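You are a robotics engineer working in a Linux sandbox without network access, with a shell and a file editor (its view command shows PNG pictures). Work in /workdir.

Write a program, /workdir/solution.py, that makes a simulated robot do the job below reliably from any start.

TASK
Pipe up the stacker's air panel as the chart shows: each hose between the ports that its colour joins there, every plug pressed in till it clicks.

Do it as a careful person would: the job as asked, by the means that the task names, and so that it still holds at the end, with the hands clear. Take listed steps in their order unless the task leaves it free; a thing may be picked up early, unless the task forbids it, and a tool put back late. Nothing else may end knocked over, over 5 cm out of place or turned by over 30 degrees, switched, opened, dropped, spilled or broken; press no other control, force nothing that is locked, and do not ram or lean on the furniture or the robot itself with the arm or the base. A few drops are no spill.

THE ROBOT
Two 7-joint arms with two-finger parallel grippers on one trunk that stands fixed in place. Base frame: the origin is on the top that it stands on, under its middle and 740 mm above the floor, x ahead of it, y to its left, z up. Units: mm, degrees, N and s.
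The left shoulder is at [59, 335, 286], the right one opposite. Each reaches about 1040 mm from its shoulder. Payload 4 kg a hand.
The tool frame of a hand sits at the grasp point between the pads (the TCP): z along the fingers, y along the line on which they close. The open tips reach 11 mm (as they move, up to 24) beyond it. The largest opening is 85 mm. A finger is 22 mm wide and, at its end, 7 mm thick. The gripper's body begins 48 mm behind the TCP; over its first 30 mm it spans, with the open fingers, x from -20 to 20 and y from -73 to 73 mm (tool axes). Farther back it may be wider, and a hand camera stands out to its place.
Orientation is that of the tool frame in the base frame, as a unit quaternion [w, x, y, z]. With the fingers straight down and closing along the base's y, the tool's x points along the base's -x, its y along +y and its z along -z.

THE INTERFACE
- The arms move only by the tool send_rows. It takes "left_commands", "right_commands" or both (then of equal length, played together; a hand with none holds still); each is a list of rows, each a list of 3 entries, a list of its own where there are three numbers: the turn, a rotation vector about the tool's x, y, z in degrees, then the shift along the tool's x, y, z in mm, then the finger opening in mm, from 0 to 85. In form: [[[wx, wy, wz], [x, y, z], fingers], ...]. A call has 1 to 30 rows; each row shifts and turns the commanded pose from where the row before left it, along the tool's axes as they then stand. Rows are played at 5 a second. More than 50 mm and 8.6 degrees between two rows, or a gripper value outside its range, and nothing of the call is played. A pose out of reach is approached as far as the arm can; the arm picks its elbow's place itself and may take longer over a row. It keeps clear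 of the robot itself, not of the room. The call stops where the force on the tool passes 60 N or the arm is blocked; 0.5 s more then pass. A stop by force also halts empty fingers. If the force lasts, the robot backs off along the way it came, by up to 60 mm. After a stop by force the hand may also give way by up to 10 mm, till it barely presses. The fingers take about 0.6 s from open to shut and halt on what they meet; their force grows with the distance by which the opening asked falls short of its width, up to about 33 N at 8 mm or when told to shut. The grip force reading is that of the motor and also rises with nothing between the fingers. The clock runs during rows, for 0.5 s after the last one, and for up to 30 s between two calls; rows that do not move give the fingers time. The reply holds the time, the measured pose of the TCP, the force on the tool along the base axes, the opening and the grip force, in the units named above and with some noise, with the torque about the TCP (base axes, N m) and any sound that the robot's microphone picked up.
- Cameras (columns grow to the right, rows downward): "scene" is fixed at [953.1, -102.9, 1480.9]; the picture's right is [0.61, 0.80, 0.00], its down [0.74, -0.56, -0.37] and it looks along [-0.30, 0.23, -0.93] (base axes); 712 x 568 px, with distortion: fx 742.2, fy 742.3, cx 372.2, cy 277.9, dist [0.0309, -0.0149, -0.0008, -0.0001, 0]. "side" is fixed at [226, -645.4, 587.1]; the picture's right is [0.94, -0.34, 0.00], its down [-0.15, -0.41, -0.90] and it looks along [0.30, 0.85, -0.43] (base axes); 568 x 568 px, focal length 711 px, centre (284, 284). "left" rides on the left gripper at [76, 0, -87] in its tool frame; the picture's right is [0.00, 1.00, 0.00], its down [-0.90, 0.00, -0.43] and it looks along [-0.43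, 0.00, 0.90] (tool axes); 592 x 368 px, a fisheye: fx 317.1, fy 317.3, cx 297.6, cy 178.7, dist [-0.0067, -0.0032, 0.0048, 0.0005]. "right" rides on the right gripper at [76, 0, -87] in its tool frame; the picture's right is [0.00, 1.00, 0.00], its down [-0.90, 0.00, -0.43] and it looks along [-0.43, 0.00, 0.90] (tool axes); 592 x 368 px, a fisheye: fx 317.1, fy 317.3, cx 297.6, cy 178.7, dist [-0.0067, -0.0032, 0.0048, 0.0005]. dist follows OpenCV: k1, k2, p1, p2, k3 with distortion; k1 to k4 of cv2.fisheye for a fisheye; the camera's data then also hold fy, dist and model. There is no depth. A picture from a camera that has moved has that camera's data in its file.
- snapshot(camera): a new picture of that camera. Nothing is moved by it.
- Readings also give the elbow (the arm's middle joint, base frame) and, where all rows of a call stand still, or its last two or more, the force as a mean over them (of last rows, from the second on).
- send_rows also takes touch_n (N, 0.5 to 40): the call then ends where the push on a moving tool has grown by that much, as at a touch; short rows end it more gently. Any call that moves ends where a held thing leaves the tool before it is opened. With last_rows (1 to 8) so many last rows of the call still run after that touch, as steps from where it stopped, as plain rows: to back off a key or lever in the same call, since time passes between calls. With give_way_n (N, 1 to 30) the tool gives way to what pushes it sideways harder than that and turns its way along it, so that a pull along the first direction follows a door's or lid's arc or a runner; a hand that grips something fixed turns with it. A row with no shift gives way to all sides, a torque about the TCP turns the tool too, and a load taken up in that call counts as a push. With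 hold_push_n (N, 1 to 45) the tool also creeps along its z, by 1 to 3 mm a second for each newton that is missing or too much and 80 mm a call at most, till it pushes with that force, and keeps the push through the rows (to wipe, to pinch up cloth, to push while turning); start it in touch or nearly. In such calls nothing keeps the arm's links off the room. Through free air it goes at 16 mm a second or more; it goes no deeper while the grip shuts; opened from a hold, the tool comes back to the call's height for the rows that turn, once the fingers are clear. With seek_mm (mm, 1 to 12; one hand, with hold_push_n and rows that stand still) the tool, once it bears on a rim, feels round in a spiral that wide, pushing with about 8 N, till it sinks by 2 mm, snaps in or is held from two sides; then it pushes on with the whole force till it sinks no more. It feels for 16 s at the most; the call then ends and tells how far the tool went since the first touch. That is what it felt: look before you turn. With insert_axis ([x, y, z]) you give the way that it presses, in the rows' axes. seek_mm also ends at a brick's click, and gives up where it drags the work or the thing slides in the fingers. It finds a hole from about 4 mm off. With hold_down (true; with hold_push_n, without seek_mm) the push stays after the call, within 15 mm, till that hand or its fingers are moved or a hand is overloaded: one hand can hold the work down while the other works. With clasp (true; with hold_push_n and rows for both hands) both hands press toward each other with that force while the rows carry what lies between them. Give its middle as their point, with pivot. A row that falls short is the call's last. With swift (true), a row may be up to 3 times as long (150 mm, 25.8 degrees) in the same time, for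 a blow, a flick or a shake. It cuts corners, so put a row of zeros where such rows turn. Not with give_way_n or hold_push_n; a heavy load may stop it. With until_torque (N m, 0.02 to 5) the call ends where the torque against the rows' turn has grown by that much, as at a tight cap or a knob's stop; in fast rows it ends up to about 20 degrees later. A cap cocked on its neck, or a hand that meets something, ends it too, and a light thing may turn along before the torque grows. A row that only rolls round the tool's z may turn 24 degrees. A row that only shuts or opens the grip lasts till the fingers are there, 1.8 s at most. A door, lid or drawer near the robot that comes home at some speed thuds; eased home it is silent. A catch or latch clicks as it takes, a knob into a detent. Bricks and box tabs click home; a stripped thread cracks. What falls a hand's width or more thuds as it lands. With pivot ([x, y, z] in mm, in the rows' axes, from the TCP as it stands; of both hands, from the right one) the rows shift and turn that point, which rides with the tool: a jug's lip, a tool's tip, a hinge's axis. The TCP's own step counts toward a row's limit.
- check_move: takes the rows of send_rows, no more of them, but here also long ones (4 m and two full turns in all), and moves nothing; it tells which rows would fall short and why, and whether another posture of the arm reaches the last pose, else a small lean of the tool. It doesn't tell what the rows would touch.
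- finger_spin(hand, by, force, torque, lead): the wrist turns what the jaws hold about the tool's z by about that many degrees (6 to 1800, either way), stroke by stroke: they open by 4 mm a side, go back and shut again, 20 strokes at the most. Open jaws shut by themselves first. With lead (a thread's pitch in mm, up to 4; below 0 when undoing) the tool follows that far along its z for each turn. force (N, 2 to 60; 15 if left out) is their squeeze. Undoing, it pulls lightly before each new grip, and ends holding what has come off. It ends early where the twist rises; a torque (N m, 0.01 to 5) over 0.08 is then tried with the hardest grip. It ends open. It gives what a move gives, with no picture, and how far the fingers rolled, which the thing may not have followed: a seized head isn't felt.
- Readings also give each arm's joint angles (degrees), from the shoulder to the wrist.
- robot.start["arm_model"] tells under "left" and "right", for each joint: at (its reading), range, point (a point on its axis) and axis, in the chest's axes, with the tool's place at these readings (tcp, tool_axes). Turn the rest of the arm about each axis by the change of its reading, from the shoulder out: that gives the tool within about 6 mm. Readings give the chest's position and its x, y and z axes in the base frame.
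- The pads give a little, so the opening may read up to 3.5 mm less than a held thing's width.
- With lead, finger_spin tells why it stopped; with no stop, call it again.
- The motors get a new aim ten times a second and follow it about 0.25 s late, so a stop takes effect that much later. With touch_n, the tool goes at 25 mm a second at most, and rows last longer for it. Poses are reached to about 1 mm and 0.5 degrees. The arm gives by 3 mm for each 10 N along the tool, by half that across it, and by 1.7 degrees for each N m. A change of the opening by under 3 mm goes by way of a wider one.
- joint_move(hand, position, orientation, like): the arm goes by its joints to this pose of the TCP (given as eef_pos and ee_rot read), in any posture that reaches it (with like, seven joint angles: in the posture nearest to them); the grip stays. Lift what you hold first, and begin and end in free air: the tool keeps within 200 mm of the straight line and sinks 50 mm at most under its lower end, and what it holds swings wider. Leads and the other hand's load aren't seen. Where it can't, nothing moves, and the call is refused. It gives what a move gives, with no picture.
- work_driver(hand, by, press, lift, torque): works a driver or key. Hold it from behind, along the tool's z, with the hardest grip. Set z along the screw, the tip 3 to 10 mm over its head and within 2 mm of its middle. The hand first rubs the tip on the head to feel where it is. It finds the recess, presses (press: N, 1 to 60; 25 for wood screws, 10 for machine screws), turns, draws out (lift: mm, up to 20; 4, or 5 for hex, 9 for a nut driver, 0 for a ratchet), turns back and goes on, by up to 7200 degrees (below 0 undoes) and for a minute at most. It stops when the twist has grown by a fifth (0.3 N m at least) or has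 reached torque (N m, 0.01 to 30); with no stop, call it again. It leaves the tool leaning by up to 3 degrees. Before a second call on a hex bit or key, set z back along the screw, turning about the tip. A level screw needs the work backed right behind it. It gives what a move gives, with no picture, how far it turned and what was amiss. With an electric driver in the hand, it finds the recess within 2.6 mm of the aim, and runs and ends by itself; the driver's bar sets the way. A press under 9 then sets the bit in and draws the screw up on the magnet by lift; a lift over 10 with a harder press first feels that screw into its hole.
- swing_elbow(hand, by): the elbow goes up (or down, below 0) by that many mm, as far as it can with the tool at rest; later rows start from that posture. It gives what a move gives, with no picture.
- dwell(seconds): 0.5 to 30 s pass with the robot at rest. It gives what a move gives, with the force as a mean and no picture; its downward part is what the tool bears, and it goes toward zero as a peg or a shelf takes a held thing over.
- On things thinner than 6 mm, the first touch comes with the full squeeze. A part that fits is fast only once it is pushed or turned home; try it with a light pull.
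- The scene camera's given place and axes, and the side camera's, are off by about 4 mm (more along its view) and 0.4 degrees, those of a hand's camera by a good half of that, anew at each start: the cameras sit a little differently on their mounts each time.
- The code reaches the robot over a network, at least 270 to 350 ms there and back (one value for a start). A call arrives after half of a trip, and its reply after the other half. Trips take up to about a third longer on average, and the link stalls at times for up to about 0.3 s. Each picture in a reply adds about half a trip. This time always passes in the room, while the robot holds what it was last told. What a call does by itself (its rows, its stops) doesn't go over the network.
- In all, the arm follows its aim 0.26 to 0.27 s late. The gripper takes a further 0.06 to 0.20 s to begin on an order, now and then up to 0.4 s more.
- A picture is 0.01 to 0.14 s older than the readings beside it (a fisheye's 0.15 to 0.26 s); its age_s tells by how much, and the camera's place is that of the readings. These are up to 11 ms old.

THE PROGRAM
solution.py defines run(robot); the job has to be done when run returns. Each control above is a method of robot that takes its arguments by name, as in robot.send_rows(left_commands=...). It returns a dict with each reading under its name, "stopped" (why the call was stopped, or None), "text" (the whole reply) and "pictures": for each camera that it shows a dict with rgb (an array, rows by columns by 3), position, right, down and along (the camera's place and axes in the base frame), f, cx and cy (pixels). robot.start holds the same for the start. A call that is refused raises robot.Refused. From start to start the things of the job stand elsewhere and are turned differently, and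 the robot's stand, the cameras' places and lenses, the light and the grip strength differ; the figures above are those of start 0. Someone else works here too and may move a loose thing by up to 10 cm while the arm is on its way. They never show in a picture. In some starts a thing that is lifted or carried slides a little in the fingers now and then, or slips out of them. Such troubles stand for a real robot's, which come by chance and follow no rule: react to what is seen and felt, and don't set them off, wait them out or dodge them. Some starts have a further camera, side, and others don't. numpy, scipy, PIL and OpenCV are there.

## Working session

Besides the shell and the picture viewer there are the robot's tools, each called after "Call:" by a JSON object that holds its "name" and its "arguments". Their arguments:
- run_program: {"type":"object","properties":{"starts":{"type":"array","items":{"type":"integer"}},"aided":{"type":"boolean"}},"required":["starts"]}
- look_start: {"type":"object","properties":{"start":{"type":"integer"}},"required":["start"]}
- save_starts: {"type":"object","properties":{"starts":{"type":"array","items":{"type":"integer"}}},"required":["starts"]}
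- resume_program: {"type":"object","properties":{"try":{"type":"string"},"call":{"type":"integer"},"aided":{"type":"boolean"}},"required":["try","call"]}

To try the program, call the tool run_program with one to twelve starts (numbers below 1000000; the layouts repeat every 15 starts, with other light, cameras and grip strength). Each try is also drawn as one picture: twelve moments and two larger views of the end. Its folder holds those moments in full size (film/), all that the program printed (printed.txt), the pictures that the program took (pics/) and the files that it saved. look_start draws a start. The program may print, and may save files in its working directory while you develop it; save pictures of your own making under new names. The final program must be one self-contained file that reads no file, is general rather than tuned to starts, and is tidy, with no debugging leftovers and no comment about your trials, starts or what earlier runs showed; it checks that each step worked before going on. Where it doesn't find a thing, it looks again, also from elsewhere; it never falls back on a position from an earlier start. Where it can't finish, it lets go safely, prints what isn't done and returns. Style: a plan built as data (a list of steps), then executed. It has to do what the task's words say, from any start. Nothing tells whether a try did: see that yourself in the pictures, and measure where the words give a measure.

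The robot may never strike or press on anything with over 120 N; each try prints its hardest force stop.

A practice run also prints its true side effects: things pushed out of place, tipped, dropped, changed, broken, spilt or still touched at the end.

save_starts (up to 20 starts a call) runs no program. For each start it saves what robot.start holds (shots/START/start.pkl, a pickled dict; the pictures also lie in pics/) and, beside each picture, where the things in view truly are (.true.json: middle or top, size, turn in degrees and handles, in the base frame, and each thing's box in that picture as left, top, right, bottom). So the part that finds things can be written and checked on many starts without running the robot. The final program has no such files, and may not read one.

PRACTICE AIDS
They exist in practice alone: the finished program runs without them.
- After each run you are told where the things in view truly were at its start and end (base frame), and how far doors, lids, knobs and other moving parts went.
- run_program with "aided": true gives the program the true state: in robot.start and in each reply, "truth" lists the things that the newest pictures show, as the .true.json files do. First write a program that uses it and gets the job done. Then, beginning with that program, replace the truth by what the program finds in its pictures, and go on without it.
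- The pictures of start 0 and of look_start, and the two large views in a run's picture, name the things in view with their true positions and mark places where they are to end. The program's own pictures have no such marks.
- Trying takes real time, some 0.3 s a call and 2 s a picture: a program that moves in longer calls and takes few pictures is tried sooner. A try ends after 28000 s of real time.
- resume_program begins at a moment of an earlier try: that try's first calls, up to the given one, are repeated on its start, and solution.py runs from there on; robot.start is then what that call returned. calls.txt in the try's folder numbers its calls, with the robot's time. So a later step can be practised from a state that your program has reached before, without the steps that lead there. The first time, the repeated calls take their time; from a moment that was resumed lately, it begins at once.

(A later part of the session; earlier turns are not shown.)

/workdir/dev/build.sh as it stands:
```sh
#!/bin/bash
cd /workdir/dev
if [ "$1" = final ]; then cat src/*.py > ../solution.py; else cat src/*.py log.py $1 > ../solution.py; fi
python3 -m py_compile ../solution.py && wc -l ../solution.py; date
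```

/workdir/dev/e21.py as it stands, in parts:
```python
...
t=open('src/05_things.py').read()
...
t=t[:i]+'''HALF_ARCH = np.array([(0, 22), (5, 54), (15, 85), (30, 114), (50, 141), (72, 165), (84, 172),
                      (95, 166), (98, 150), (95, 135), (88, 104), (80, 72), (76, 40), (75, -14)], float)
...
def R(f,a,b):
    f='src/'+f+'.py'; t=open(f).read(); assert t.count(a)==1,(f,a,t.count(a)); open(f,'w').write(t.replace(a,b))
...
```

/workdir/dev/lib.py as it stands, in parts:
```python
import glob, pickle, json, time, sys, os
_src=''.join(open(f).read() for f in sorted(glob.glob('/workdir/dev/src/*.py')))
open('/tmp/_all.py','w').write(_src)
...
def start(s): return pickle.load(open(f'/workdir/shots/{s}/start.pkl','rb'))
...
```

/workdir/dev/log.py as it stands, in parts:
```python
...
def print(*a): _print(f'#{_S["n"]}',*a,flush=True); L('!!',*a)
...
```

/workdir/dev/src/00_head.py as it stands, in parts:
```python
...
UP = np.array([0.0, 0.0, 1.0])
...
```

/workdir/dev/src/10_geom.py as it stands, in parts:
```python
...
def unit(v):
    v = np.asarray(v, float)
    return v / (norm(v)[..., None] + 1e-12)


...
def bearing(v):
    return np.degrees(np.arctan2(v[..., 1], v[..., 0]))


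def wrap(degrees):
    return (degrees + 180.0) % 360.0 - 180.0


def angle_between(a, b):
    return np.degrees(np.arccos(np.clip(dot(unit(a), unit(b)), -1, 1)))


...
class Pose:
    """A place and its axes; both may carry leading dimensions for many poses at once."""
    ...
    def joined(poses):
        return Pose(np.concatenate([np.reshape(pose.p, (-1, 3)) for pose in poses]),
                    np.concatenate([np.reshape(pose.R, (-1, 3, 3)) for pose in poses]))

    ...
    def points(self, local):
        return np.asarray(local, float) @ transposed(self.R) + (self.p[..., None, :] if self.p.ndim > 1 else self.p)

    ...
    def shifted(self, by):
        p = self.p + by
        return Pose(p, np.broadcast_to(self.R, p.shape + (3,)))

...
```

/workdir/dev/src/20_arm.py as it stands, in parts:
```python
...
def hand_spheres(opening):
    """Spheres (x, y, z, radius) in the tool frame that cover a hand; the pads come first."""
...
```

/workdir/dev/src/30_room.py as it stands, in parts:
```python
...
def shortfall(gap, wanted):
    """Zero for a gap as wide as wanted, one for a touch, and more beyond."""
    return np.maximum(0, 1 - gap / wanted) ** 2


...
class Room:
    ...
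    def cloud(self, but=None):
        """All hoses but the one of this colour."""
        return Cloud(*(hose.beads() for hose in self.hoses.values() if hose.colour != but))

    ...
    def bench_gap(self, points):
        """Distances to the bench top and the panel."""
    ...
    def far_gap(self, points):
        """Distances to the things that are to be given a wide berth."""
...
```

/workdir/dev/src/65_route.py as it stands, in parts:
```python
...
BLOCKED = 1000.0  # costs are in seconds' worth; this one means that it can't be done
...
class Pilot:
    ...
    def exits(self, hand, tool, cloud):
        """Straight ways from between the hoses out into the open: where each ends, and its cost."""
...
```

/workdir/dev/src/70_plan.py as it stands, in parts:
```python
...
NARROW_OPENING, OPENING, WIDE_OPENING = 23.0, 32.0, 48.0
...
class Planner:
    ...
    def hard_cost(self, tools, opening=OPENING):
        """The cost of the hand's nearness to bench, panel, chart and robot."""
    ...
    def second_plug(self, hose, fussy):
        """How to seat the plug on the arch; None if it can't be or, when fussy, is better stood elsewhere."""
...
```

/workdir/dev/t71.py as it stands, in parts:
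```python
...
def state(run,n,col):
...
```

```bash
cd /workdir/dev; cat t82.py; cat t71.py | head -30; grep -n "def job_at" -A28 t60.py
```

```text
from t71 import *
for a in sys.argv[1:]:
    run,n,col=a.split(':'); n=int(n); run=sorted(glob.glob(f'/workdir/runs/018_start{run}'))[-1].split('/')[-1]
    j,v=state(run,n,col); P=j.planner; h=j.room.hoses[col]; t=time.time(); o=P.second_plug(h,False); L=j.room.panel.local
    tool=o.start*o.grip; q=j.rig.arms[o.hand].postures(Pose.joined([tool]))[1]
    print(run,n,f'{time.time()-t:.1f}s cost {o.cost:.1f} finishmin {P.finish_costs(h).min():.1f}', 'from',round(float(wrap(bearing(o.start.R[:,0])-45))),'tilt',round(90-angle_between(o.grip.R[:,2],UP)),'to',round(float(wrap(bearing(o.end.R[:,0])-45))))
    print('  exits',[(round(float(c),1),round(norm(e.p-tool.p))) for e,c in j.pilot.exits(o.hand,tool,j.room.cloud())])
    print('  stands',o.stands[1].reshape(5,-1).min(1).round(1), o.stands[0][o.stands[1].argmin()].round())
    m=P.shifting(h); print('  shift',m and (round(m.cost,1),L(m.end.p).round()))
from t60 import *
import time
def state(run,n,col):
    j,v=job_at(run,n); V=load(run,lambda d:d['n']<=n)
    room=j.room
    # traces as the run had them
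    for c,h in room.hoses.items():
        if len(h.seated)==2:
            k=[i for i,x in enumerate(V) if x.state['col']==c and 'scene<seat_second' in x.who]
            if k: trace_hose(V[k[-1]-1:k[-1]+1],h)
    trace_hose(V[-5:],room.hoses[col])
    return j,v
if __name__=='__main__':
  for run,n,col,sn in [('017_start100',273,'green',0),('017_start100',273,'green',1),('017_start101',183,'black',0),('017_start101',183,'black',1),('017_start101',183,'black',2)]:
    j,v=state(run,n,col); P=j.planner; P.snags[col]=sn; h=j.room.hoses[col]; t=time.time(); o=P.second_plug(h,False); L=j.room.panel.local
    print(run,sn,f'{time.time()-t:.1f}s cost {o.cost:.1f}', 'from',round(float(wrap(bearing(o.start.R[:,0])-45))), [L(w.p).round().astype(int).tolist() for w in [o.start]+o.way])
    if sn==0: print('  curve',L(h.curve()[::4]).round().astype(int).tolist())
3:def job_at(run,n):
4-    V=load(run,lambda d:d['n']==n); v=V[0]; s=int(run.split('start')[1])
5-    f=Fake(s%15); f.start={**f.start,**v.now}; f.now=f.start
6-    j=Job(f); r=room_of(v); j.room.panel,j.room.chart,j.room.hoses=r.panel,r.chart,r.hoses
7-    for c,p in dict(blue=['AIR','P'],green=['A','OUT'],yellow=['B','IN'],red=['C','DOWN'],black=['D','UP']).items(): j.room.hoses[c].ports=p
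8-    room=j.room
9-    room.claim(room.panel.points([(x, y, 0) for x in PANEL_BLOCKS[0, :2] for y in PANEL_BLOCKS[0, 2:4]]))
10-    room.claim(room.chart.points([[-CHART_HALF_WIDTH, 0, 0], [CHART_HALF_WIDTH, 0, 0]]))
11-    for h in room.hoses.values():
12-        if len(h.plugs)==2: room.claim(h.beads()[:,:3])
13-    return j,v
14-if __name__=='__main__':
15-  for run,n in [('013_start30',35),('013_start30',50),('013_start30',67)]:
16-    j,v=job_at(run,n); P=j.planner; hose=j.room.hoses['black']; P.pauses={'black':('D','red')}
17-    print(n,[(p.middle,p.axis,round(p.match,2)) for p in hose.plugs])
18-    j.pilot.take_stock(carried='black'); pr=P.outlook(hose); picks,ch=P.pick_costs(hose); se=P.seating_costs(pr)
19-    print(' picks',picks[:,0]); print(' seat',se.min((0,4))[:,0])
20-    for plug in hose.plugs:
21-        tools=plug.frames(0*TILTS)*grip_pose(TILTS,7.0)
22-        print('  hard',P.hard_cost(tools),'reach',P.reach_costs(tools)[0],'spare',j.rig.arms['left'].spare(tools),'side',hose.side(plug))
23-    o=P.first_plug(hose,False); print(' ->',o and o.cost)
```

```bash
cd /workdir/dev; export OMP_NUM_THREADS=1 OPENBLAS_NUM_THREADS=1; cat > t90.py <<'EOF'
from t71 import *
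for a in sys.argv[1:]:
    run,n,col=a.split(':'); n=int(n); run=sorted(glob.glob(f'/workdir/runs/0*_start{run}'))[-1].split('/')[-1]
    j,v=state(run,n,col); P=j.planner; h=j.room.hoses[col]; t=time.time(); o=P.second_plug(h,False); L=j.room.panel.local
    yaw=bearing(j.room.panel.R[:,0]); tool=o.start*o.grip
    print(run,n,f'{time.time()-t:.1f}s cost {o.cost:.1f}', 'from',round(float(wrap(bearing(o.start.R[:,0])-yaw))),'tilt',round(90-angle_between(o.grip.R[:,2],UP)),'to',round(float(wrap(bearing(o.end.R[:,0])-yaw))), 'hard',P.hard_cost(Pose.joined([tool])).round(1))
    sp=hand_spheres(OPENING)
    for (e,c),s in zip(j.pilot.exits(o.hand,tool,j.room.cloud()),o.stands[1].reshape(5,-1).min(1)):
        way=tool.shifted(np.array([8,16,25,35,50,70,95])[:,None]*unit(e.p-tool.p))
        print(f'   exit {c:.1f} stand {s:.1f} elev {90-angle_between(e.p-tool.p,UP):.0f}', (j.room.bench_gap(way.points(sp[:,:3]))-sp[:,3]).min(-1).round(1), P.hard_cost(way).max().round(1))
EOF
python3 t90.py 201:140:red 210:159:red 202:294:green 202:127:red 201:244:yellow
```

```text
022_start201 140 1.3s cost 9.0 from -180 tilt 45 to 150 hard [2.2]
   exit 0.5 stand 0.6 elev 46 [ 9.4  8.7  8.7 12.7 23.4 37.6 55.5] 0.1
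   exit 1.2 stand 0.9 elev 15 [ 5.1  0.5 -2.2 -3.4  0.4  5.5 11.9] 1040.1
   exit 3.0 stand 1.8 elev 72 [12.6 15.9 20.  25.3 36.8 50.  70.3] 0.0
   exit 10.1 stand 35.4 elev 90 [14.4 20.1 25.2 30.8 41.8 54.9 75.6] 0.0
   exit 43.9 stand 52.3 elev 75 [14.6 22.1 27.4 33.4 44.9 60.1 80.7] 0.0
022_start210 159 1.2s cost 4.3 from -180 tilt 55 to 150 hard [0.]
   exit 0.5 stand 0.5 elev 58 [ 4.9  4.5  9.4 17.8 30.5 47.5 68.6] 0.0
   exit 1.2 stand 0.9 elev 27 [ 0.6 -3.3 -0.5  4.1 10.9 19.9 31.3] 1038.5
   exit 2.6 stand 1.5 elev 77 [ 7.3  9.7 15.  23.2 37.1 56.4 78.2] 0.0
   exit 5.2 stand 32.9 elev 90 [ 8.8 13.  18.7 26.9 40.7 59.9 79.5] 0.0
   exit 22.1 stand 41.3 elev 78 [10.  15.8 22.  30.4 44.2 62.3 81.3] 0.0
022_start202 294 4.1s cost 18.8 from -180 tilt 65 to 90 hard [0.]
   exit 1.6 stand 1012.0 elev 64 [ 8.8 12.2 19.  27.9 31.7 43.4 57.4] 0.0
   exit 1.2 stand 5.3 elev 33 [ 8.5 10.8 16.2 11.2  6.1 16.5 29.5] 0.0
   exit 6.2 stand 1511.6 elev 80 [ 9.1 13.2 20.2 29.1 41.5 56.6 74.6] 0.0
   exit 21.4 stand 45.1 elev 90 [ 9.2 13.5 20.7 29.2 39.3 55.9 78.8] 0.0
   exit 61.9 stand 64.7 elev 80 [ 9.3 13.5 20.5 27.4 37.1 53.7 76.5] 0.0
022_start202 127 2.3s cost 8.7 from -180 tilt 55 to 165 hard [0.]
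   exit 0.7 stand 0.6 elev 52 [16.3 16.4 16.5 17.4 25.8 41.5 61.2] 0.0
   exit 1.2 stand 0.8 elev 22 [12.2  9.   4.  -0.8  4.8 12.2 21.5] 15.8
   exit 3.3 stand 1.9 elev 75 [19.3 22.6 26.2 30.  39.5 54.6 74.3] 0.0
   exit 17.3 stand 38.9 elev 90 [21.1 26.4 29.7 35.  45.8 58.9 78.9] 0.0
   exit 59.5 stand 60.0 elev 76 [22.5 28.3 31.9 37.7 48.8 63.5 83.6] 0.0
022_start201 244 0.7s cost 2.7 from -105 tilt 55 to -135 hard [0.]
   exit 0.5 stand 0.5 elev 51 [13.5 13.3 16.6 22.9 33.5 42.4 56.9] 0.0
   exit 1.2 stand 0.9 elev 20 [12.8 12.9 14.3 17.8 22.5 14.5 10.9] 0.0
   exit 3.4 stand 3.5 elev 75 [14.5 15.9 19.9 27.  39.9 57.2 76.8] 0.0
   exit 17.3 stand 39.7 elev 90 [15.2 18.1 22.9 30.2 43.1 60.5 80.4] 0.0
   exit 57.1 stand 58.9 elev 76 [14.8 16.  20.6 26.6 36.1 49.  66.4] 0.0
```

```bash
cd /workdir/dev; export OMP_NUM_THREADS=1 OPENBLAS_NUM_THREADS=1; cat > ed2.py <<'EOF'
def R(f,a,b):
    f='/workdir/dev/src/'+f+'.py'; t=open(f).read(); assert t.count(a)==1,(f,a,t.count(a)); open(f,'w').write(t.replace(a,b))
EOF
cat > e22.py <<'EOF'
from ed2 import R
R('70_plan',"NARROW_OPENING, OPENING, WIDE_OPENING = 23.0, 32.0, 48.0\n","")
R('60_rig','MISHAPS = (','NARROW_OPENING, OPENING, WIDE_OPENING = 23.0, 32.0, 48.0\nMISHAPS = (')
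R('65_route','''        back, ahead = -tool.R[:, 2], tool.R[:, 0]
''','''        back, ahead, spheres = -tool.R[:, 2], tool.R[:, 0], hand_spheres(OPENING)
''')
R('65_route','''            yield poses[last], cost + BLOCKED''','''            passed = tool.shifted(np.arange(8, 10 + 20 * last, 8)[:, None] * unit(way)).points(spheres[:, :3])
            for gaps, wanted in ((self.room.bench_gap(passed), 4), (self.room.far_gap(passed), 16)):
                cost += 30 * shortfall((gaps - spheres[:, 3]).min(), wanted).clip(0, 2.5)
            yield poses[last], cost + BLOCKED''')
EOF
python3 e22.py; ./build.sh; python3 t90.py 201:140:red 210:159:red 202:294:green 210:191:black; (timeout 500 python3 t70.py 14 > o14.txt 2>&1 &) ; timeout 500 python3 t70.py 5 | tail -3; sleep 5; tail -3 o14.txt
```

```text
3155 ../solution.py
022_start201 140 1.7s cost 9.0 from -180 tilt 45 to 150 hard [2.2]
   exit 0.5 stand 0.6 elev 46 [ 9.4  8.7  8.7 12.7 23.4 37.6 55.5] 0.1
   exit 76.2 stand 38.4 elev 15 [ 5.1  0.5 -2.2 -3.4  0.4  5.5 11.9] 1040.1
   exit 3.0 stand 1.8 elev 72 [12.6 15.9 20.  25.3 36.8 50.  70.3] 0.0
   exit 10.1 stand 35.4 elev 90 [14.4 20.1 25.2 30.8 41.8 54.9 75.6] 0.0
   exit 43.9 stand 52.3 elev 75 [14.6 22.1 27.4 33.4 44.9 60.1 80.7] 0.0
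022_start210 159 1.8s cost 4.3 from -180 tilt 55 to 150 hard [0.]
   exit 0.5 stand 0.5 elev 58 [ 4.9  4.5  9.4 17.8 30.5 47.5 68.6] 0.0
   exit 76.2 stand 38.4 elev 27 [ 0.6 -3.3 -0.5  4.1 10.9 19.9 31.3] 1038.5
   exit 2.6 stand 1.5 elev 77 [ 7.3  9.7 15.  23.2 37.1 56.4 78.2] 0.0
   exit 5.2 stand 32.9 elev 90 [ 8.8 13.  18.7 26.9 40.7 59.9 79.5] 0.0
   exit 22.1 stand 41.3 elev 78 [10.  15.8 22.  30.4 44.2 62.3 81.3] 0.0
022_start202 294 4.5s cost 18.8 from -180 tilt 65 to 90 hard [0.]
   exit 1.6 stand 1012.0 elev 64 [ 8.8 12.2 19.  27.9 31.7 43.4 57.4] 0.0
   exit 1.2 stand 5.3 elev 33 [ 8.5 10.8 16.2 11.2  6.1 16.5 29.5] 0.0
   exit 6.2 stand 1511.6 elev 80 [ 9.1 13.2 20.2 29.1 41.5 56.6 74.6] 0.0
   exit 21.4 stand 45.1 elev 90 [ 9.2 13.5 20.7 29.2 39.3 55.9 78.8] 0.0
   exit 61.9 stand 64.7 elev 80 [ 9.3 13.5 20.5 27.4 37.1 53.7 76.5] 0.0
022_start210 191 4.4s cost 25.8 from 60 tilt 55 to -165 hard [0.]
   exit 5.6 stand 9.0 elev 52 [17.2 23.6 30.8 38.9 51.1 62.6 73.6] 0.0
   exit 2.0 stand 7.4 elev 22 [13.9 17.3 21.6 26.6 34.4 42.9 49. ] 0.0
   exit 22.7 stand 17.6 elev 75 [18.6 26.4 35.1 43.9 56.3 70.1 89.6] 0.0
   exit 65.0 stand 68.7 elev 90 [18.9 26.9 32.1 38.4 50.  65.9 87.1] 0.0
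   exit 97.3 stand 84.9 elev 76 [18.7 24.9 27.6 33.  42.8 56.7 73.8] 0.0
5 cpu 90 sim 549 [] blaSl 23 T59 | bla+l 18 T59 | redSl 46 T59 | red+l 23 T59 | red+l 10 | bla+l 11 | yel+r 11 T90 | yel+l 2 | gre+l 33 T90 | gre+l 16 | blu+l 11 T90 | blu+l 5
14 cpu 69 sim 413 [] gre+l 11 T27 | gre+l 2 | yel+l 28 T59 | yel+l 18 | blu+l 15 T27 | blu+l 2 | blaSl 7 T59 | bla+l 11 T27 | bla+l 5 | red+l 23 T0 | red+l 7
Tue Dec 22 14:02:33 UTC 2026
```

```bash
cd /workdir/dev; cp -r src src_023; ./build.sh
```

```text
3155 ../solution.py
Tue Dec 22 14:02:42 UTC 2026
```

Call:
{"name": "run_program", "arguments": {"starts": [212,213,214,225,230,233,236,239,240,248,251,254], "aided": false}}

```text
start 212: the program ran to its end; ended at 806 s after 303 calls; force stops 0; side effects: none; picture: runs/023_start212/film.png
truly, at the start (base frame, mm): blue air hose middle [387.0, 99.0, 4.0]; blue hose plug middle [385.0, 217.0, 8.0], turned -167.0 degrees; blue hose plug middle [338.0, 206.0, 8.0], turned -167.0 degrees; green air hose middle [220.0, 138.0, 4.0]; green hose plug middle [278.0, 241.0, 8.0], turned 163.0 degrees; green hose plug middle [232.0, 256.0, 8.0], turned 163.0 degrees; yellow air hose middle [100.0, 115.0, 4.0]; yellow hose plug middle [135.0, 229.0, 8.0], turned 175.0 degrees; yellow hose plug middle [87.0, 233.0, 8.0], turned 175.0 degrees; red air hose middle [271.0, 857.0, 4.0]; red hose plug middle [316.0, 748.0, 8.0], turned -169.0 degrees; red hose plug middle [269.0, 739.0, 8.0], turned -169.0 degrees; black air hose middle [119.0, 868.0, 4.0]; black hose plug middle [166.0, 760.0, 8.0], turned -168.0 degrees; black hose plug middle [119.0, 750.0, 8.0], turned -168.0 degrees; decaf pod middle [260.0, -200.0, 22.0], turned 103.0 degrees
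truly, at the end (base frame, mm): blue air hose middle [288.0, 419.0, 180.0]; blue hose plug middle [290.0, 370.0, 73.0], turned 28.0 degrees; blue hose plug middle [290.0, 450.0, 59.0], turned 75.0 degrees; green air hose middle [218.0, 483.0, 175.0]; green hose plug middle [290.0, 495.0, 59.0], turned -167.0 degrees; green hose plug middle [140.0, 475.0, 69.0], turned 153.0 degrees; yellow air hose middle [203.0, 473.0, 164.0]; yellow hose plug middle [140.0, 385.0, 69.0], turned 57.0 degrees; yellow hose plug middle [290.0, 540.0, 59.0], turned 150.0 degrees; red air hose middle [216.0, 599.0, 174.0]; red hose plug middle [140.0, 635.0, 69.0], turned 30.0 degrees; red hose plug middle [290.0, 585.0, 59.0], turned -11.0 degrees; black air hose middle [219.0, 574.0, 170.0]; black hose plug middle [140.0, 545.0, 69.0], turned 21.0 degrees; black hose plug middle [290.0, 630.0, 59.0], turned -87.0 degrees; teal taster box front wall middle [385.0, -530.0, 2.0], turned to 0.0 degrees (shut 90.0, open 0.0)
truly, parts that move: teal taster box front wall turns from 90 (shut) to 0 (open) degrees: 0 at the start, 0 to 0 on the way, 0 at the end; stapler arm turns from 0 (shut) to 9 (open) degrees: -0 at the start, -0 to -0 on the way, -0 at the end
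#67 fit the yellow hose: no free way for the left arm
#87 fit the yellow hose: the right arm can't get there
#303 All hoses are in.
real 1595 s, cpu 139 s

start 213: the program ran to its end; ended at 958 s after 357 calls; force stops 0; side effects: none; picture: runs/023_start213/film.png
truly, at the start (base frame, mm): blue air hose middle [338.0, 191.0, 4.0]; blue hose plug middle [418.0, 274.0, 8.0], turned 142.0 degrees; blue hose plug middle [380.0, 304.0, 8.0], turned 142.0 degrees; green air hose middle [243.0, 114.0, 4.0]; green hose plug middle [301.0, 216.0, 8.0], turned 162.0 degrees; green hose plug middle [256.0, 231.0, 8.0], turned 162.0 degrees; yellow air hose middle [86.0, 153.0, 4.0]; yellow hose plug middle [168.0, 239.0, 8.0], turned 148.0 degrees; yellow hose plug middle [127.0, 264.0, 8.0], turned 148.0 degrees; red air hose middle [430.0, 872.0, 4.0]; red hose plug middle [420.0, 754.0, 8.0], turned 164.0 degrees; red hose plug middle [374.0, 768.0, 8.0], turned 164.0 degrees; black air hose middle [124.0, 895.0, 4.0]; black hose plug middle [177.0, 790.0, 8.0], turned -165.0 degrees; black hose plug middle [131.0, 777.0, 8.0], turned -165.0 degrees; decaf pod middle [260.0, -200.0, 22.0], turned 103.0 degrees
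truly, at the end (base frame, mm): blue air hose middle [281.0, 416.0, 179.0]; blue hose plug middle [290.0, 371.0, 73.0], turned 14.0 degrees; blue hose plug middle [291.0, 450.0, 59.0], turned 36.0 degrees; green air hose middle [219.0, 485.0, 175.0]; green hose plug middle [290.0, 495.0, 59.0], turned -165.0 degrees; green hose plug middle [141.0, 475.0, 69.0], turned 151.0 degrees; yellow air hose middle [203.0, 474.0, 164.0]; yellow hose plug middle [140.0, 385.0, 69.0], turned 58.0 degrees; yellow hose plug middle [290.0, 540.0, 59.0], turned 132.0 degrees; red air hose middle [218.0, 600.0, 173.0]; red hose plug middle [140.0, 635.0, 69.0], turned 46.0 degrees; red hose plug middle [290.0, 585.0, 59.0], turned 13.0 degrees; black air hose middle [218.0, 578.0, 171.0]; black hose plug middle [140.0, 546.0, 69.0], turned 14.0 degrees; black hose plug middle [290.0, 630.0, 59.0], turned -77.0 degrees; teal taster box front wall middle [385.0, -530.0, 2.0], turned to 0.0 degrees (shut 90.0, open 0.0)
truly, parts that move: teal taster box front wall turns from 90 (shut) to 0 (open) degrees: 0 at the start, 0 to 0 on the way, 0 at the end
#357 All hoses are in.
real 1918 s, cpu 171 s

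start 214: the program ran to its end; ended at 1167 s after 406 calls; force stops 0; side effects: none; picture: runs/023_start214/film.png
truly, at the start (base frame, mm): blue air hose middle [435.0, 1.0, 4.0]; blue hose plug middle [542.0, 51.0, 8.0], turned 127.0 degrees; blue hose plug middle [513.0, 90.0, 8.0], turned 127.0 degrees; green air hose middle [326.0, 112.0, 4.0]; green hose plug middle [437.0, 152.0, 8.0], turned 122.0 degrees; green hose plug middle [411.0, 193.0, 8.0], turned 122.0 degrees; yellow air hose middle [233.0, 208.0, 4.0]; yellow hose plug middle [344.0, 247.0, 8.0], turned 121.0 degrees; yellow hose plug middle [320.0, 288.0, 8.0], turned 121.0 degrees; red air hose middle [889.0, 554.0, 7.0]; red hose plug middle [811.0, 467.0, 8.0], turned -32.0 degrees; red hose plug middle [836.0, 450.0, 8.0], turned -39.0 degrees; black air hose middle [706.0, 660.0, 7.0]; black hose plug middle [758.0, 561.0, 8.0], turned 34.0 degrees; black hose plug middle [710.0, 546.0, 9.0], turned -4.0 degrees; hose chart middle [447.0, 603.0, 133.0], turned 39.0 degrees
truly, at the end (base frame, mm): blue air hose middle [575.0, 229.0, 181.0]; blue hose plug middle [594.0, 255.0, 59.0], turned -92.0 degrees; blue hose plug middle [537.0, 198.0, 73.0], turned -133.0 degrees; green air hose middle [569.0, 335.0, 174.0]; green hose plug middle [505.0, 379.0, 69.0], turned 16.0 degrees; green hose plug middle [625.0, 287.0, 59.0], turned 1.0 degrees; yellow air hose middle [549.0, 330.0, 164.0]; yellow hose plug middle [657.0, 319.0, 59.0], turned -64.0 degrees; yellow hose plug middle [442.0, 315.0, 69.0], turned 162.0 degrees; red air hose middle [651.0, 414.0, 174.0]; red hose plug middle [618.0, 492.0, 69.0], turned -21.0 degrees; red hose plug middle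 [689.0, 351.0, 59.0], turned -48.0 degrees; black air hose middle [641.0, 424.0, 168.0]; black hose plug middle [721.0, 383.0, 59.0], turned -61.0 degrees; black hose plug middle [554.0, 428.0, 70.0], turned 167.0 degrees; hose chart middle [447.0, 603.0, 133.0], turned 39.0 degrees
truly, parts that move: stapler arm turns from 0 (shut) to 9 (open) degrees: -0 at the start, -0 to -0 on the way, -0 at the end
#70 fit the black hose: the other end of the black hose doesn't hang free
#262 fit the green hose: the right arm can't get there
#283 fit the green hose: no free way for the left arm
#406 All hoses are in.
real 2395 s, cpu 195 s

start 225: the program ran to its end; ended at 927 s after 320 calls; force stops 0; side effects: none; picture: runs/023_start225/film.png
truly, at the start (base frame, mm): blue air hose middle [358.0, 30.0, 4.0]; blue hose plug middle [466.0, 79.0, 8.0], turned 126.0 degrees; blue hose plug middle [438.0, 117.0, 8.0], turned 126.0 degrees; green air hose middle [306.0, 76.0, 9.0]; green hose plug middle [396.0, 157.0, 8.0], turned 145.0 degrees; green hose plug middle [335.0, 192.0, 9.0], turned 152.0 degrees; yellow air hose middle [275.0, 169.0, 4.0]; yellow hose plug middle [329.0, 275.0, 8.0], turned 166.0 degrees; yellow hose plug middle [278.0, 288.0, 8.0], turned 164.0 degrees; red air hose middle [853.0, 561.0, 4.0]; red hose plug middle [798.0, 456.0, 8.0], turned 141.0 degrees; red hose plug middle [761.0, 486.0, 8.0], turned 141.0 degrees; black air hose middle [778.0, 703.0, 4.0]; black hose plug middle [762.0, 585.0, 8.0], turned 161.0 degrees; black hose plug middle [717.0, 601.0, 8.0], turned 161.0 degrees; hose chart middle [289.0, 521.0, 133.0], turned 47.0 degrees
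truly, at the end (base frame, mm): blue air hose middle [534.0, 272.0, 180.0]; blue hose plug middle [501.0, 234.0, 73.0], turned -35.0 degrees; blue hose plug middle [558.0, 291.0, 59.0], turned 24.0 degrees; green air hose middle [536.0, 378.0, 174.0]; green hose plug middle [470.0, 414.0, 69.0], turned 0.0 degrees; green hose plug middle [590.0, 323.0, 60.0], turned 0.0 degrees; yellow air hose middle [516.0, 354.0, 169.0]; yellow hose plug middle [406.0, 351.0, 69.0], turned -17.0 degrees; yellow hose plug middle [621.0, 355.0, 60.0], turned 15.0 degrees; red air hose middle [617.0, 456.0, 172.0]; red hose plug middle [583.0, 528.0, 69.0], turned -167.0 degrees; red hose plug middle [653.0, 387.0, 59.0], turned -142.0 degrees; black air hose middle [608.0, 437.0, 172.0]; black hose plug middle [685.0, 418.0, 59.0], turned 103.0 degrees; black hose plug middle [520.0, 464.0, 69.0], turned 164.0 degrees; hose chart middle [289.0, 521.0, 133.0], turned 47.0 degrees
#320 All hoses are in.
real 1853 s, cpu 147 s

start 230: the program ran to its end; ended at 1294 s after 445 calls; force stops 0; side effects: none; picture: runs/023_start230/film.png
truly, at the start (base frame, mm): blue air hose middle [369.0, 13.0, 6.0]; blue hose plug middle [488.0, 15.0, 8.0], turned 103.0 degrees; blue hose plug middle [472.0, 75.0, 8.0], turned 109.0 degrees; green air hose middle [351.0, 29.0, 10.0]; green hose plug middle [413.0, 124.0, 8.0], turned -39.0 degrees; green hose plug middle [383.0, 136.0, 9.0], turned -10.0 degrees; yellow air hose middle [260.0, 173.0, 4.0]; yellow hose plug middle [363.0, 231.0, 8.0], turned 131.0 degrees; yellow hose plug middle [332.0, 267.0, 8.0], turned 131.0 degrees; red air hose middle [923.0, 550.0, 4.0]; red hose plug middle [845.0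, 461.0, 8.0], turned 127.0 degrees; red hose plug middle [816.0, 499.0, 8.0], turned 128.0 degrees; black air hose middle [842.0, 623.0, 4.0]; black hose plug middle [779.0, 523.0, 8.0], turned 136.0 degrees; black hose plug middle [744.0, 556.0, 8.0], turned 136.0 degrees; hose chart middle [349.0, 615.0, 133.0], turned 48.0 degrees
truly, at the end (base frame, mm): blue air hose middle [572.0, 228.0, 180.0]; blue hose plug middle [594.0, 256.0, 59.0], turned 135.0 degrees; blue hose plug middle [537.0, 199.0, 73.0], turned 178.0 degrees; green air hose middle [569.0, 334.0, 175.0]; green hose plug middle [625.0, 288.0, 59.0], turned -156.0 degrees; green hose plug middle [505.0, 378.0, 69.0], turned 105.0 degrees; yellow air hose middle [553.0, 325.0, 168.0]; yellow hose plug middle [442.0, 316.0, 69.0], turned -30.0 degrees; yellow hose plug middle [657.0, 319.0, 60.0], turned -12.0 degrees; red air hose middle [658.0, 421.0, 174.0]; red hose plug middle [689.0, 351.0, 59.0], turned 131.0 degrees; red hose plug middle [618.0, 492.0, 69.0], turned 148.0 degrees; black air hose middle [641.0, 400.0, 172.0]; black hose plug middle [721.0, 383.0, 59.0], turned 82.0 degrees; black hose plug middle [554.0, 428.0, 69.0], turned -157.0 degrees; hose chart middle [349.0, 615.0, 133.0], turned 48.0 degrees
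truly, parts that move: stapler arm turns from 0 (shut) to 9 (open) degrees: -0 at the start, -0 to -0 on the way, -0 at the end
#297 fit the blue hose: the fingers met something on their way to the blue plug
#307 fit the blue hose: the fingers met something on their way to the blue plug
#321 fit the blue hose: the fingers met something on their way to the blue plug
#364 fit the blue hose: the other end of the blue hose doesn't hang free
#445 All hoses are in.
real 2549 s, cpu 242 s

start 233: the program ran to its end; ended at 1153 s after 389 calls; force stops 0; side effects: none; picture: runs/023_start233/film.png
truly, at the start (base frame, mm): blue air hose middle [402.0, -1.0, 4.0]; blue hose plug middle [515.0, 36.0, 8.0], turned 120.0 degrees; blue hose plug middle [491.0, 78.0, 8.0], turned 120.0 degrees; green air hose middle [323.0, 112.0, 7.0]; green hose plug middle [442.0, 121.0, 8.0], turned 105.0 degrees; green hose plug middle [426.0, 166.0, 8.0], turned 104.0 degrees; yellow air hose middle [270.0, 176.0, 6.0]; yellow hose plug middle [316.0, 284.0, 8.0], turned 166.0 degrees; yellow hose plug middle [283.0, 291.0, 8.0], turned 162.0 degrees; red air hose middle [946.0, 524.0, 4.0]; red hose plug middle [842.0, 468.0, 8.0], turned 107.0 degrees; red hose plug middle [829.0, 514.0, 8.0], turned 107.0 degrees; black air hose middle [741.0, 691.0, 4.0]; black hose plug middle [702.0, 578.0, 8.0], turned 149.0 degrees; black hose plug middle [661.0, 603.0, 8.0], turned 150.0 degrees; hose chart middle [433.0, 626.0, 133.0], turned 51.0 degrees
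truly, at the end (base frame, mm): blue air hose middle [572.0, 234.0, 180.0]; blue hose plug middle [594.0, 255.0, 59.0], turned -62.0 degrees; blue hose plug middle [537.0, 199.0, 73.0], turned -104.0 degrees; green air hose middle [565.0, 336.0, 175.0]; green hose plug middle [506.0, 378.0, 69.0], turned -6.0 degrees; green hose plug middle [624.0, 287.0, 60.0], turned 5.0 degrees; yellow air hose middle [553.0, 316.0, 168.0]; yellow hose plug middle [442.0, 315.0, 69.0], turned -11.0 degrees; yellow hose plug middle [657.0, 319.0, 59.0], turned 5.0 degrees; red air hose middle [653.0, 416.0, 173.0]; red hose plug middle [689.0, 351.0, 59.0], turned 134.0 degrees; red hose plug middle [618.0, 492.0, 69.0], turned 159.0 degrees; black air hose middle [640.0, 405.0, 173.0]; black hose plug middle [555.0, 429.0, 70.0], turned -31.0 degrees; black hose plug middle [721.0, 383.0, 59.0], turned 86.0 degrees; hose chart middle [433.0, 626.0, 133.0], turned 51.0 degrees
#209 fit the green hose: the right arm can't get there
#389 All hoses are in.
real 2346 s, cpu 192 s

start 236: the program ran to its end; ended at 1213 s after 424 calls; force stops 0; side effects: none; picture: runs/023_start236/film.png
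truly, at the start (base frame, mm): blue air hose middle [379.0, 30.0, 4.0]; blue hose plug middle [496.0, 43.0, 8.0], turned 108.0 degrees; blue hose plug middle [482.0, 89.0, 8.0], turned 108.0 degrees; green air hose middle [327.0, 54.0, 8.0]; green hose plug middle [416.0, 120.0, 10.0], turned -60.0 degrees; green hose plug middle [400.0, 143.0, 8.0], turned -34.0 degrees; yellow air hose middle [269.0, 177.0, 4.0]; yellow hose plug middle [339.0, 272.0, 8.0], turned 154.0 degrees; yellow hose plug middle [297.0, 293.0, 8.0], turned 156.0 degrees; red air hose middle [841.0, 650.0, 4.0]; red hose plug middle [837.0, 531.0, 8.0], turned 166.0 degrees; red hose plug middle [791.0, 543.0, 8.0], turned 167.0 degrees; black air hose middle [727.0, 713.0, 4.0]; black hose plug middle [652.0, 621.0, 8.0], turned 129.0 degrees; black hose plug middle [622.0, 658.0, 8.0], turned 129.0 degrees; hose chart middle [258.0, 553.0, 133.0], turned 46.0 degrees
truly, at the end (base frame, mm): blue air hose middle [535.0, 273.0, 181.0]; blue hose plug middle [502.0, 234.0, 74.0], turned -13.0 degrees; blue hose plug middle [558.0, 291.0, 59.0], turned 34.0 degrees; green air hose middle [541.0, 381.0, 167.0]; green hose plug middle [470.0, 414.0, 69.0], turned 55.0 degrees; green hose plug middle [590.0, 323.0, 59.0], turned 127.0 degrees; yellow air hose middle [512.0, 367.0, 167.0]; yellow hose plug middle [406.0, 350.0, 69.0], turned -7.0 degrees; yellow hose plug middle [621.0, 354.0, 60.0], turned -5.0 degrees; red air hose middle [622.0, 457.0, 175.0]; red hose plug middle [654.0, 386.0, 59.0], turned 124.0 degrees; red hose plug middle [583.0, 527.0, 70.0], turned 151.0 degrees; black air hose middle [604.0, 431.0, 170.0]; black hose plug middle [686.0, 418.0, 59.0], turned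 47.0 degrees; black hose plug middle [519.0, 464.0, 69.0], turned 165.0 degrees; hose chart middle [258.0, 553.0, 133.0], turned 46.0 degrees
#74 fit the red hose: the red plug isn't where it was
#79 fit the red hose: the red plug isn't where it was
#84 fit the red hose: the red plug isn't where it was
#256 fit the green hose: the fingers met something on their way to the green plug
#284 fit the green hose: the other end of the green hose doesn't hang free
#424 All hoses are in.
real 2477 s, cpu 231 s

start 239: the program ran to its end; ended at 1195 s after 419 calls; force stops 0; side effects: none; picture: runs/023_start239/film.png
truly, at the start (base frame, mm): blue air hose middle [309.0, 83.0, 6.0]; blue hose plug middle [312.0, 199.0, 8.0], turned -175.0 degrees; blue hose plug middle [342.0, 187.0, 9.0], turned 151.0 degrees; green air hose middle [268.0, 149.0, 7.0]; green hose plug middle [287.0, 268.0, 8.0], turned -178.0 degrees; green hose plug middle [236.0, 261.0, 8.0], turned -177.0 degrees; yellow air hose middle [206.0, 152.0, 7.0]; yellow hose plug middle [181.0, 264.0, 8.0], turned -156.0 degrees; yellow hose plug middle [149.0, 256.0, 8.0], turned -163.0 degrees; red air hose middle [342.0, 849.0, 4.0]; red hose plug middle [375.0, 736.0, 8.0], turned -175.0 degrees; red hose plug middle [327.0, 732.0, 8.0], turned -175.0 degrees; black air hose middle [256.0, 887.0, 4.0]; black hose plug middle [275.0, 770.0, 8.0], turned 178.0 degrees; black hose plug middle [228.0, 772.0, 8.0], turned 178.0 degrees; hose chart middle [-101.0, 610.0, 133.0], turned 86.0 degrees
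truly, at the end (base frame, mm): blue air hose middle [296.0, 417.0, 181.0]; blue hose plug middle [290.0, 450.0, 59.0], turned -94.0 degrees; blue hose plug middle [290.0, 370.0, 74.0], turned -157.0 degrees; green air hose middle [221.0, 477.0, 175.0]; green hose plug middle [290.0, 495.0, 59.0], turned -163.0 degrees; green hose plug middle [140.0, 475.0, 69.0], turned 175.0 degrees; yellow air hose middle [207.0, 473.0, 164.0]; yellow hose plug middle [290.0, 540.0, 59.0], turned -35.0 degrees; yellow hose plug middle [141.0, 385.0, 69.0], turned -113.0 degrees; red air hose middle [218.0, 598.0, 174.0]; red hose plug middle [141.0, 635.0, 69.0], turned 38.0 degrees; red hose plug middle [290.0, 585.0, 59.0], turned -28.0 degrees; black air hose middle [217.0, 579.0, 172.0]; black hose plug middle [140.0, 546.0, 69.0], turned 11.0 degrees; black hose plug middle [290.0, 630.0, 59.0], turned -68.0 degrees; teal taster box front wall middle [385.0, -530.0, 2.0], turned to 0.0 degrees (shut 90.0, open 0.0)
truly, parts that move: teal taster box front wall turns from 90 (shut) to 0 (open) degrees: 0 at the start, 0 to 0 on the way, 0 at the end
#79 fit the yellow hose: the fingers met something on their way to the yellow plug
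#125 fit the yellow hose: the other end of the yellow hose doesn't hang free
#419 All hoses are in.
real 2474 s, cpu 208 s

start 240: the program ran to its end; ended at 992 s after 355 calls; force stops 1, the hardest at 60 N; side effects: none; picture: runs/023_start240/film.png
truly, at the start (base frame, mm): blue air hose middle [358.0, 30.0, 4.0]; blue hose plug middle [466.0, 79.0, 8.0], turned 126.0 degrees; blue hose plug middle [438.0, 117.0, 8.0], turned 126.0 degrees; green air hose middle [306.0, 76.0, 9.0]; green hose plug middle [396.0, 157.0, 8.0], turned 145.0 degrees; green hose plug middle [335.0, 192.0, 9.0], turned 152.0 degrees; yellow air hose middle [275.0, 169.0, 4.0]; yellow hose plug middle [329.0, 275.0, 8.0], turned 166.0 degrees; yellow hose plug middle [278.0, 288.0, 8.0], turned 164.0 degrees; red air hose middle [853.0, 561.0, 4.0]; red hose plug middle [798.0, 456.0, 8.0], turned 141.0 degrees; red hose plug middle [761.0, 486.0, 8.0], turned 141.0 degrees; black air hose middle [778.0, 703.0, 4.0]; black hose plug middle [762.0, 585.0, 8.0], turned 161.0 degrees; black hose plug middle [717.0, 601.0, 8.0], turned 161.0 degrees; hose chart middle [289.0, 521.0, 133.0], turned 47.0 degrees
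truly, at the end (base frame, mm): blue air hose middle [535.0, 274.0, 180.0]; blue hose plug middle [502.0, 234.0, 73.0], turned -32.0 degrees; blue hose plug middle [558.0, 291.0, 59.0], turned 30.0 degrees; green air hose middle [536.0, 378.0, 173.0]; green hose plug middle [470.0, 414.0, 69.0], turned 3.0 degrees; green hose plug middle [590.0, 323.0, 59.0], turned 3.0 degrees; yellow air hose middle [516.0, 353.0, 168.0]; yellow hose plug middle [406.0, 351.0, 69.0], turned -16.0 degrees; yellow hose plug middle [622.0, 354.0, 59.0], turned 32.0 degrees; red air hose middle [614.0, 456.0, 169.0]; red hose plug middle [583.0, 527.0, 69.0], turned -161.0 degrees; red hose plug middle [653.0, 386.0, 59.0], turned 167.0 degrees; black air hose middle [607.0, 439.0, 172.0]; black hose plug middle [686.0, 418.0, 59.0], turned 100.0 degrees; black hose plug middle [519.0, 464.0, 69.0], turned 157.0 degrees; hose chart middle [289.0, 521.0, 133.0], turned 47.0 degrees
#189 Mishap: the left upper arm leant on something, up to 6 N
#355 All hoses are in.
real 2017 s, cpu 160 s

start 248: the program ran to its end; ended at 1038 s after 359 calls; force stops 0; side effects: none; picture: runs/023_start248/film.png
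truly, at the start (base frame, mm): blue air hose middle [402.0, -1.0, 4.0]; blue hose plug middle [515.0, 36.0, 8.0], turned 120.0 degrees; blue hose plug middle [491.0, 78.0, 8.0], turned 120.0 degrees; green air hose middle [323.0, 112.0, 7.0]; green hose plug middle [442.0, 121.0, 8.0], turned 105.0 degrees; green hose plug middle [426.0, 166.0, 8.0], turned 104.0 degrees; yellow air hose middle [270.0, 176.0, 6.0]; yellow hose plug middle [316.0, 284.0, 8.0], turned 166.0 degrees; yellow hose plug middle [283.0, 291.0, 8.0], turned 162.0 degrees; red air hose middle [946.0, 524.0, 4.0]; red hose plug middle [842.0, 468.0, 8.0], turned 107.0 degrees; red hose plug middle [829.0, 514.0, 8.0], turned 107.0 degrees; black air hose middle [741.0, 691.0, 4.0]; black hose plug middle [702.0, 578.0, 8.0], turned 149.0 degrees; black hose plug middle [661.0, 603.0, 8.0], turned 150.0 degrees; hose chart middle [433.0, 626.0, 133.0], turned 51.0 degrees
truly, at the end (base frame, mm): blue air hose middle [568.0, 238.0, 180.0]; blue hose plug middle [537.0, 199.0, 73.0], turned -49.0 degrees; blue hose plug middle [593.0, 255.0, 60.0], turned 23.0 degrees; green air hose middle [564.0, 338.0, 175.0]; green hose plug middle [505.0, 379.0, 69.0], turned -10.0 degrees; green hose plug middle [624.0, 287.0, 59.0], turned 0.0 degrees; yellow air hose middle [552.0, 317.0, 168.0]; yellow hose plug middle [442.0, 315.0, 69.0], turned -18.0 degrees; yellow hose plug middle [657.0, 319.0, 59.0], turned 31.0 degrees; red air hose middle [658.0, 422.0, 175.0]; red hose plug middle [689.0, 351.0, 59.0], turned 122.0 degrees; red hose plug middle [618.0, 492.0, 69.0], turned 148.0 degrees; black air hose middle [640.0, 397.0, 171.0]; black hose plug middle [721.0, 383.0, 59.0], turned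 72.0 degrees; black hose plug middle [554.0, 428.0, 69.0], turned -170.0 degrees; hose chart middle [433.0, 626.0, 133.0], turned 51.0 degrees
#175 fit the green hose: the right arm can't get there
#227 fit the green hose: the fingers met something on their way to the green plug
#359 All hoses are in.
real 2130 s, cpu 181 s

start 251: the program ran to its end; ended at 1292 s after 450 calls; force stops 0; side effects: none; picture: runs/023_start251/film.png
truly, at the start (base frame, mm): blue air hose middle [379.0, 30.0, 4.0]; blue hose plug middle [496.0, 43.0, 8.0], turned 108.0 degrees; blue hose plug middle [482.0, 89.0, 8.0], turned 108.0 degrees; green air hose middle [327.0, 54.0, 8.0]; green hose plug middle [416.0, 120.0, 10.0], turned -60.0 degrees; green hose plug middle [400.0, 143.0, 8.0], turned -34.0 degrees; yellow air hose middle [269.0, 177.0, 4.0]; yellow hose plug middle [339.0, 272.0, 8.0], turned 154.0 degrees; yellow hose plug middle [297.0, 293.0, 8.0], turned 156.0 degrees; red air hose middle [841.0, 650.0, 4.0]; red hose plug middle [837.0, 531.0, 8.0], turned 166.0 degrees; red hose plug middle [791.0, 543.0, 8.0], turned 167.0 degrees; black air hose middle [727.0, 713.0, 4.0]; black hose plug middle [652.0, 621.0, 8.0], turned 129.0 degrees; black hose plug middle [622.0, 658.0, 8.0], turned 129.0 degrees; hose chart middle [258.0, 553.0, 133.0], turned 46.0 degrees
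truly, at the end (base frame, mm): blue air hose middle [537.0, 271.0, 181.0]; blue hose plug middle [502.0, 234.0, 74.0], turned -34.0 degrees; blue hose plug middle [559.0, 290.0, 59.0], turned 30.0 degrees; green air hose middle [521.0, 358.0, 173.0]; green hose plug middle [590.0, 323.0, 59.0], turned 168.0 degrees; green hose plug middle [469.0, 415.0, 69.0], turned 47.0 degrees; yellow air hose middle [521.0, 364.0, 166.0]; yellow hose plug middle [407.0, 351.0, 69.0], turned -29.0 degrees; yellow hose plug middle [622.0, 354.0, 59.0], turned -11.0 degrees; red air hose middle [622.0, 452.0, 173.0]; red hose plug middle [654.0, 386.0, 60.0], turned 43.0 degrees; red hose plug middle [583.0, 527.0, 69.0], turned 51.0 degrees; black air hose middle [607.0, 434.0, 172.0]; black hose plug middle [685.0, 418.0, 59.0], turned 101.0 degrees; black hose plug middle [520.0, 464.0, 70.0], turned 142.0 degrees; hose chart middle [258.0, 553.0, 133.0], turned 46.0 degrees
#237 fit the green hose: the fingers met something on their way to the green plug
#275 fit the green hose: the other end of the green hose doesn't hang free
#363 fit the green hose: the fingers met something on their way to the green plug
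#450 All hoses are in.
real 2630 s, cpu 227 s

start 254: the program ran to its end; ended at 1198 s after 428 calls; force stops 0; side effects: none; picture: runs/023_start254/film.png
truly, at the start (base frame, mm): blue air hose middle [309.0, 83.0, 6.0]; blue hose plug middle [312.0, 199.0, 8.0], turned -175.0 degrees; blue hose plug middle [342.0, 187.0, 9.0], turned 151.0 degrees; green air hose middle [268.0, 149.0, 7.0]; green hose plug middle [287.0, 268.0, 8.0], turned -178.0 degrees; green hose plug middle [236.0, 261.0, 8.0], turned -177.0 degrees; yellow air hose middle [206.0, 152.0, 7.0]; yellow hose plug middle [181.0, 264.0, 8.0], turned -156.0 degrees; yellow hose plug middle [149.0, 256.0, 8.0], turned -163.0 degrees; red air hose middle [342.0, 849.0, 4.0]; red hose plug middle [375.0, 736.0, 8.0], turned -175.0 degrees; red hose plug middle [327.0, 732.0, 8.0], turned -175.0 degrees; black air hose middle [256.0, 887.0, 4.0]; black hose plug middle [275.0, 770.0, 8.0], turned 178.0 degrees; black hose plug middle [228.0, 772.0, 8.0], turned 178.0 degrees; decaf pod middle [260.0, -200.0, 22.0], turned 103.0 degrees
truly, at the end (base frame, mm): blue air hose middle [295.0, 415.0, 181.0]; blue hose plug middle [290.0, 450.0, 59.0], turned -85.0 degrees; blue hose plug middle [290.0, 370.0, 73.0], turned -144.0 degrees; green air hose middle [224.0, 460.0, 169.0]; green hose plug middle [290.0, 495.0, 59.0], turned -163.0 degrees; green hose plug middle [140.0, 475.0, 69.0], turned 175.0 degrees; yellow air hose middle [226.0, 450.0, 167.0]; yellow hose plug middle [290.0, 539.0, 59.0], turned -60.0 degrees; yellow hose plug middle [141.0, 385.0, 69.0], turned -114.0 degrees; red air hose middle [219.0, 602.0, 173.0]; red hose plug middle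 [140.0, 635.0, 69.0], turned 46.0 degrees; red hose plug middle [290.0, 585.0, 59.0], turned 29.0 degrees; black air hose middle [220.0, 577.0, 172.0]; black hose plug middle [140.0, 545.0, 69.0], turned 29.0 degrees; black hose plug middle [290.0, 630.0, 59.0], turned -48.0 degrees; teal taster box front wall middle [385.0, -530.0, 2.0], turned to 0.0 degrees (shut 90.0, open 0.0)
truly, parts that move: teal taster box front wall turns from 90 (shut) to 0 (open) degrees: 0 at the start, 0 to 0 on the way, 0 at the end; teal taster box right front ear turns from 90 (shut) to 0 (open) degrees: -0 at the start, -0 to -0 on the way, -0 at the end
#75 fit the yellow hose: the fingers met something on their way to the yellow plug
#85 fit the yellow hose: the fingers met something on their way to the yellow plug
#99 fit the yellow hose: the fingers met something on their way to the yellow plug
#151 fit the yellow hose: the other end of the yellow hose doesn't hang free
#237 fit the blue hose: the fingers met something on their way to the blue plug
#428 All hoses are in.
real 2524 s, cpu 226 s
```

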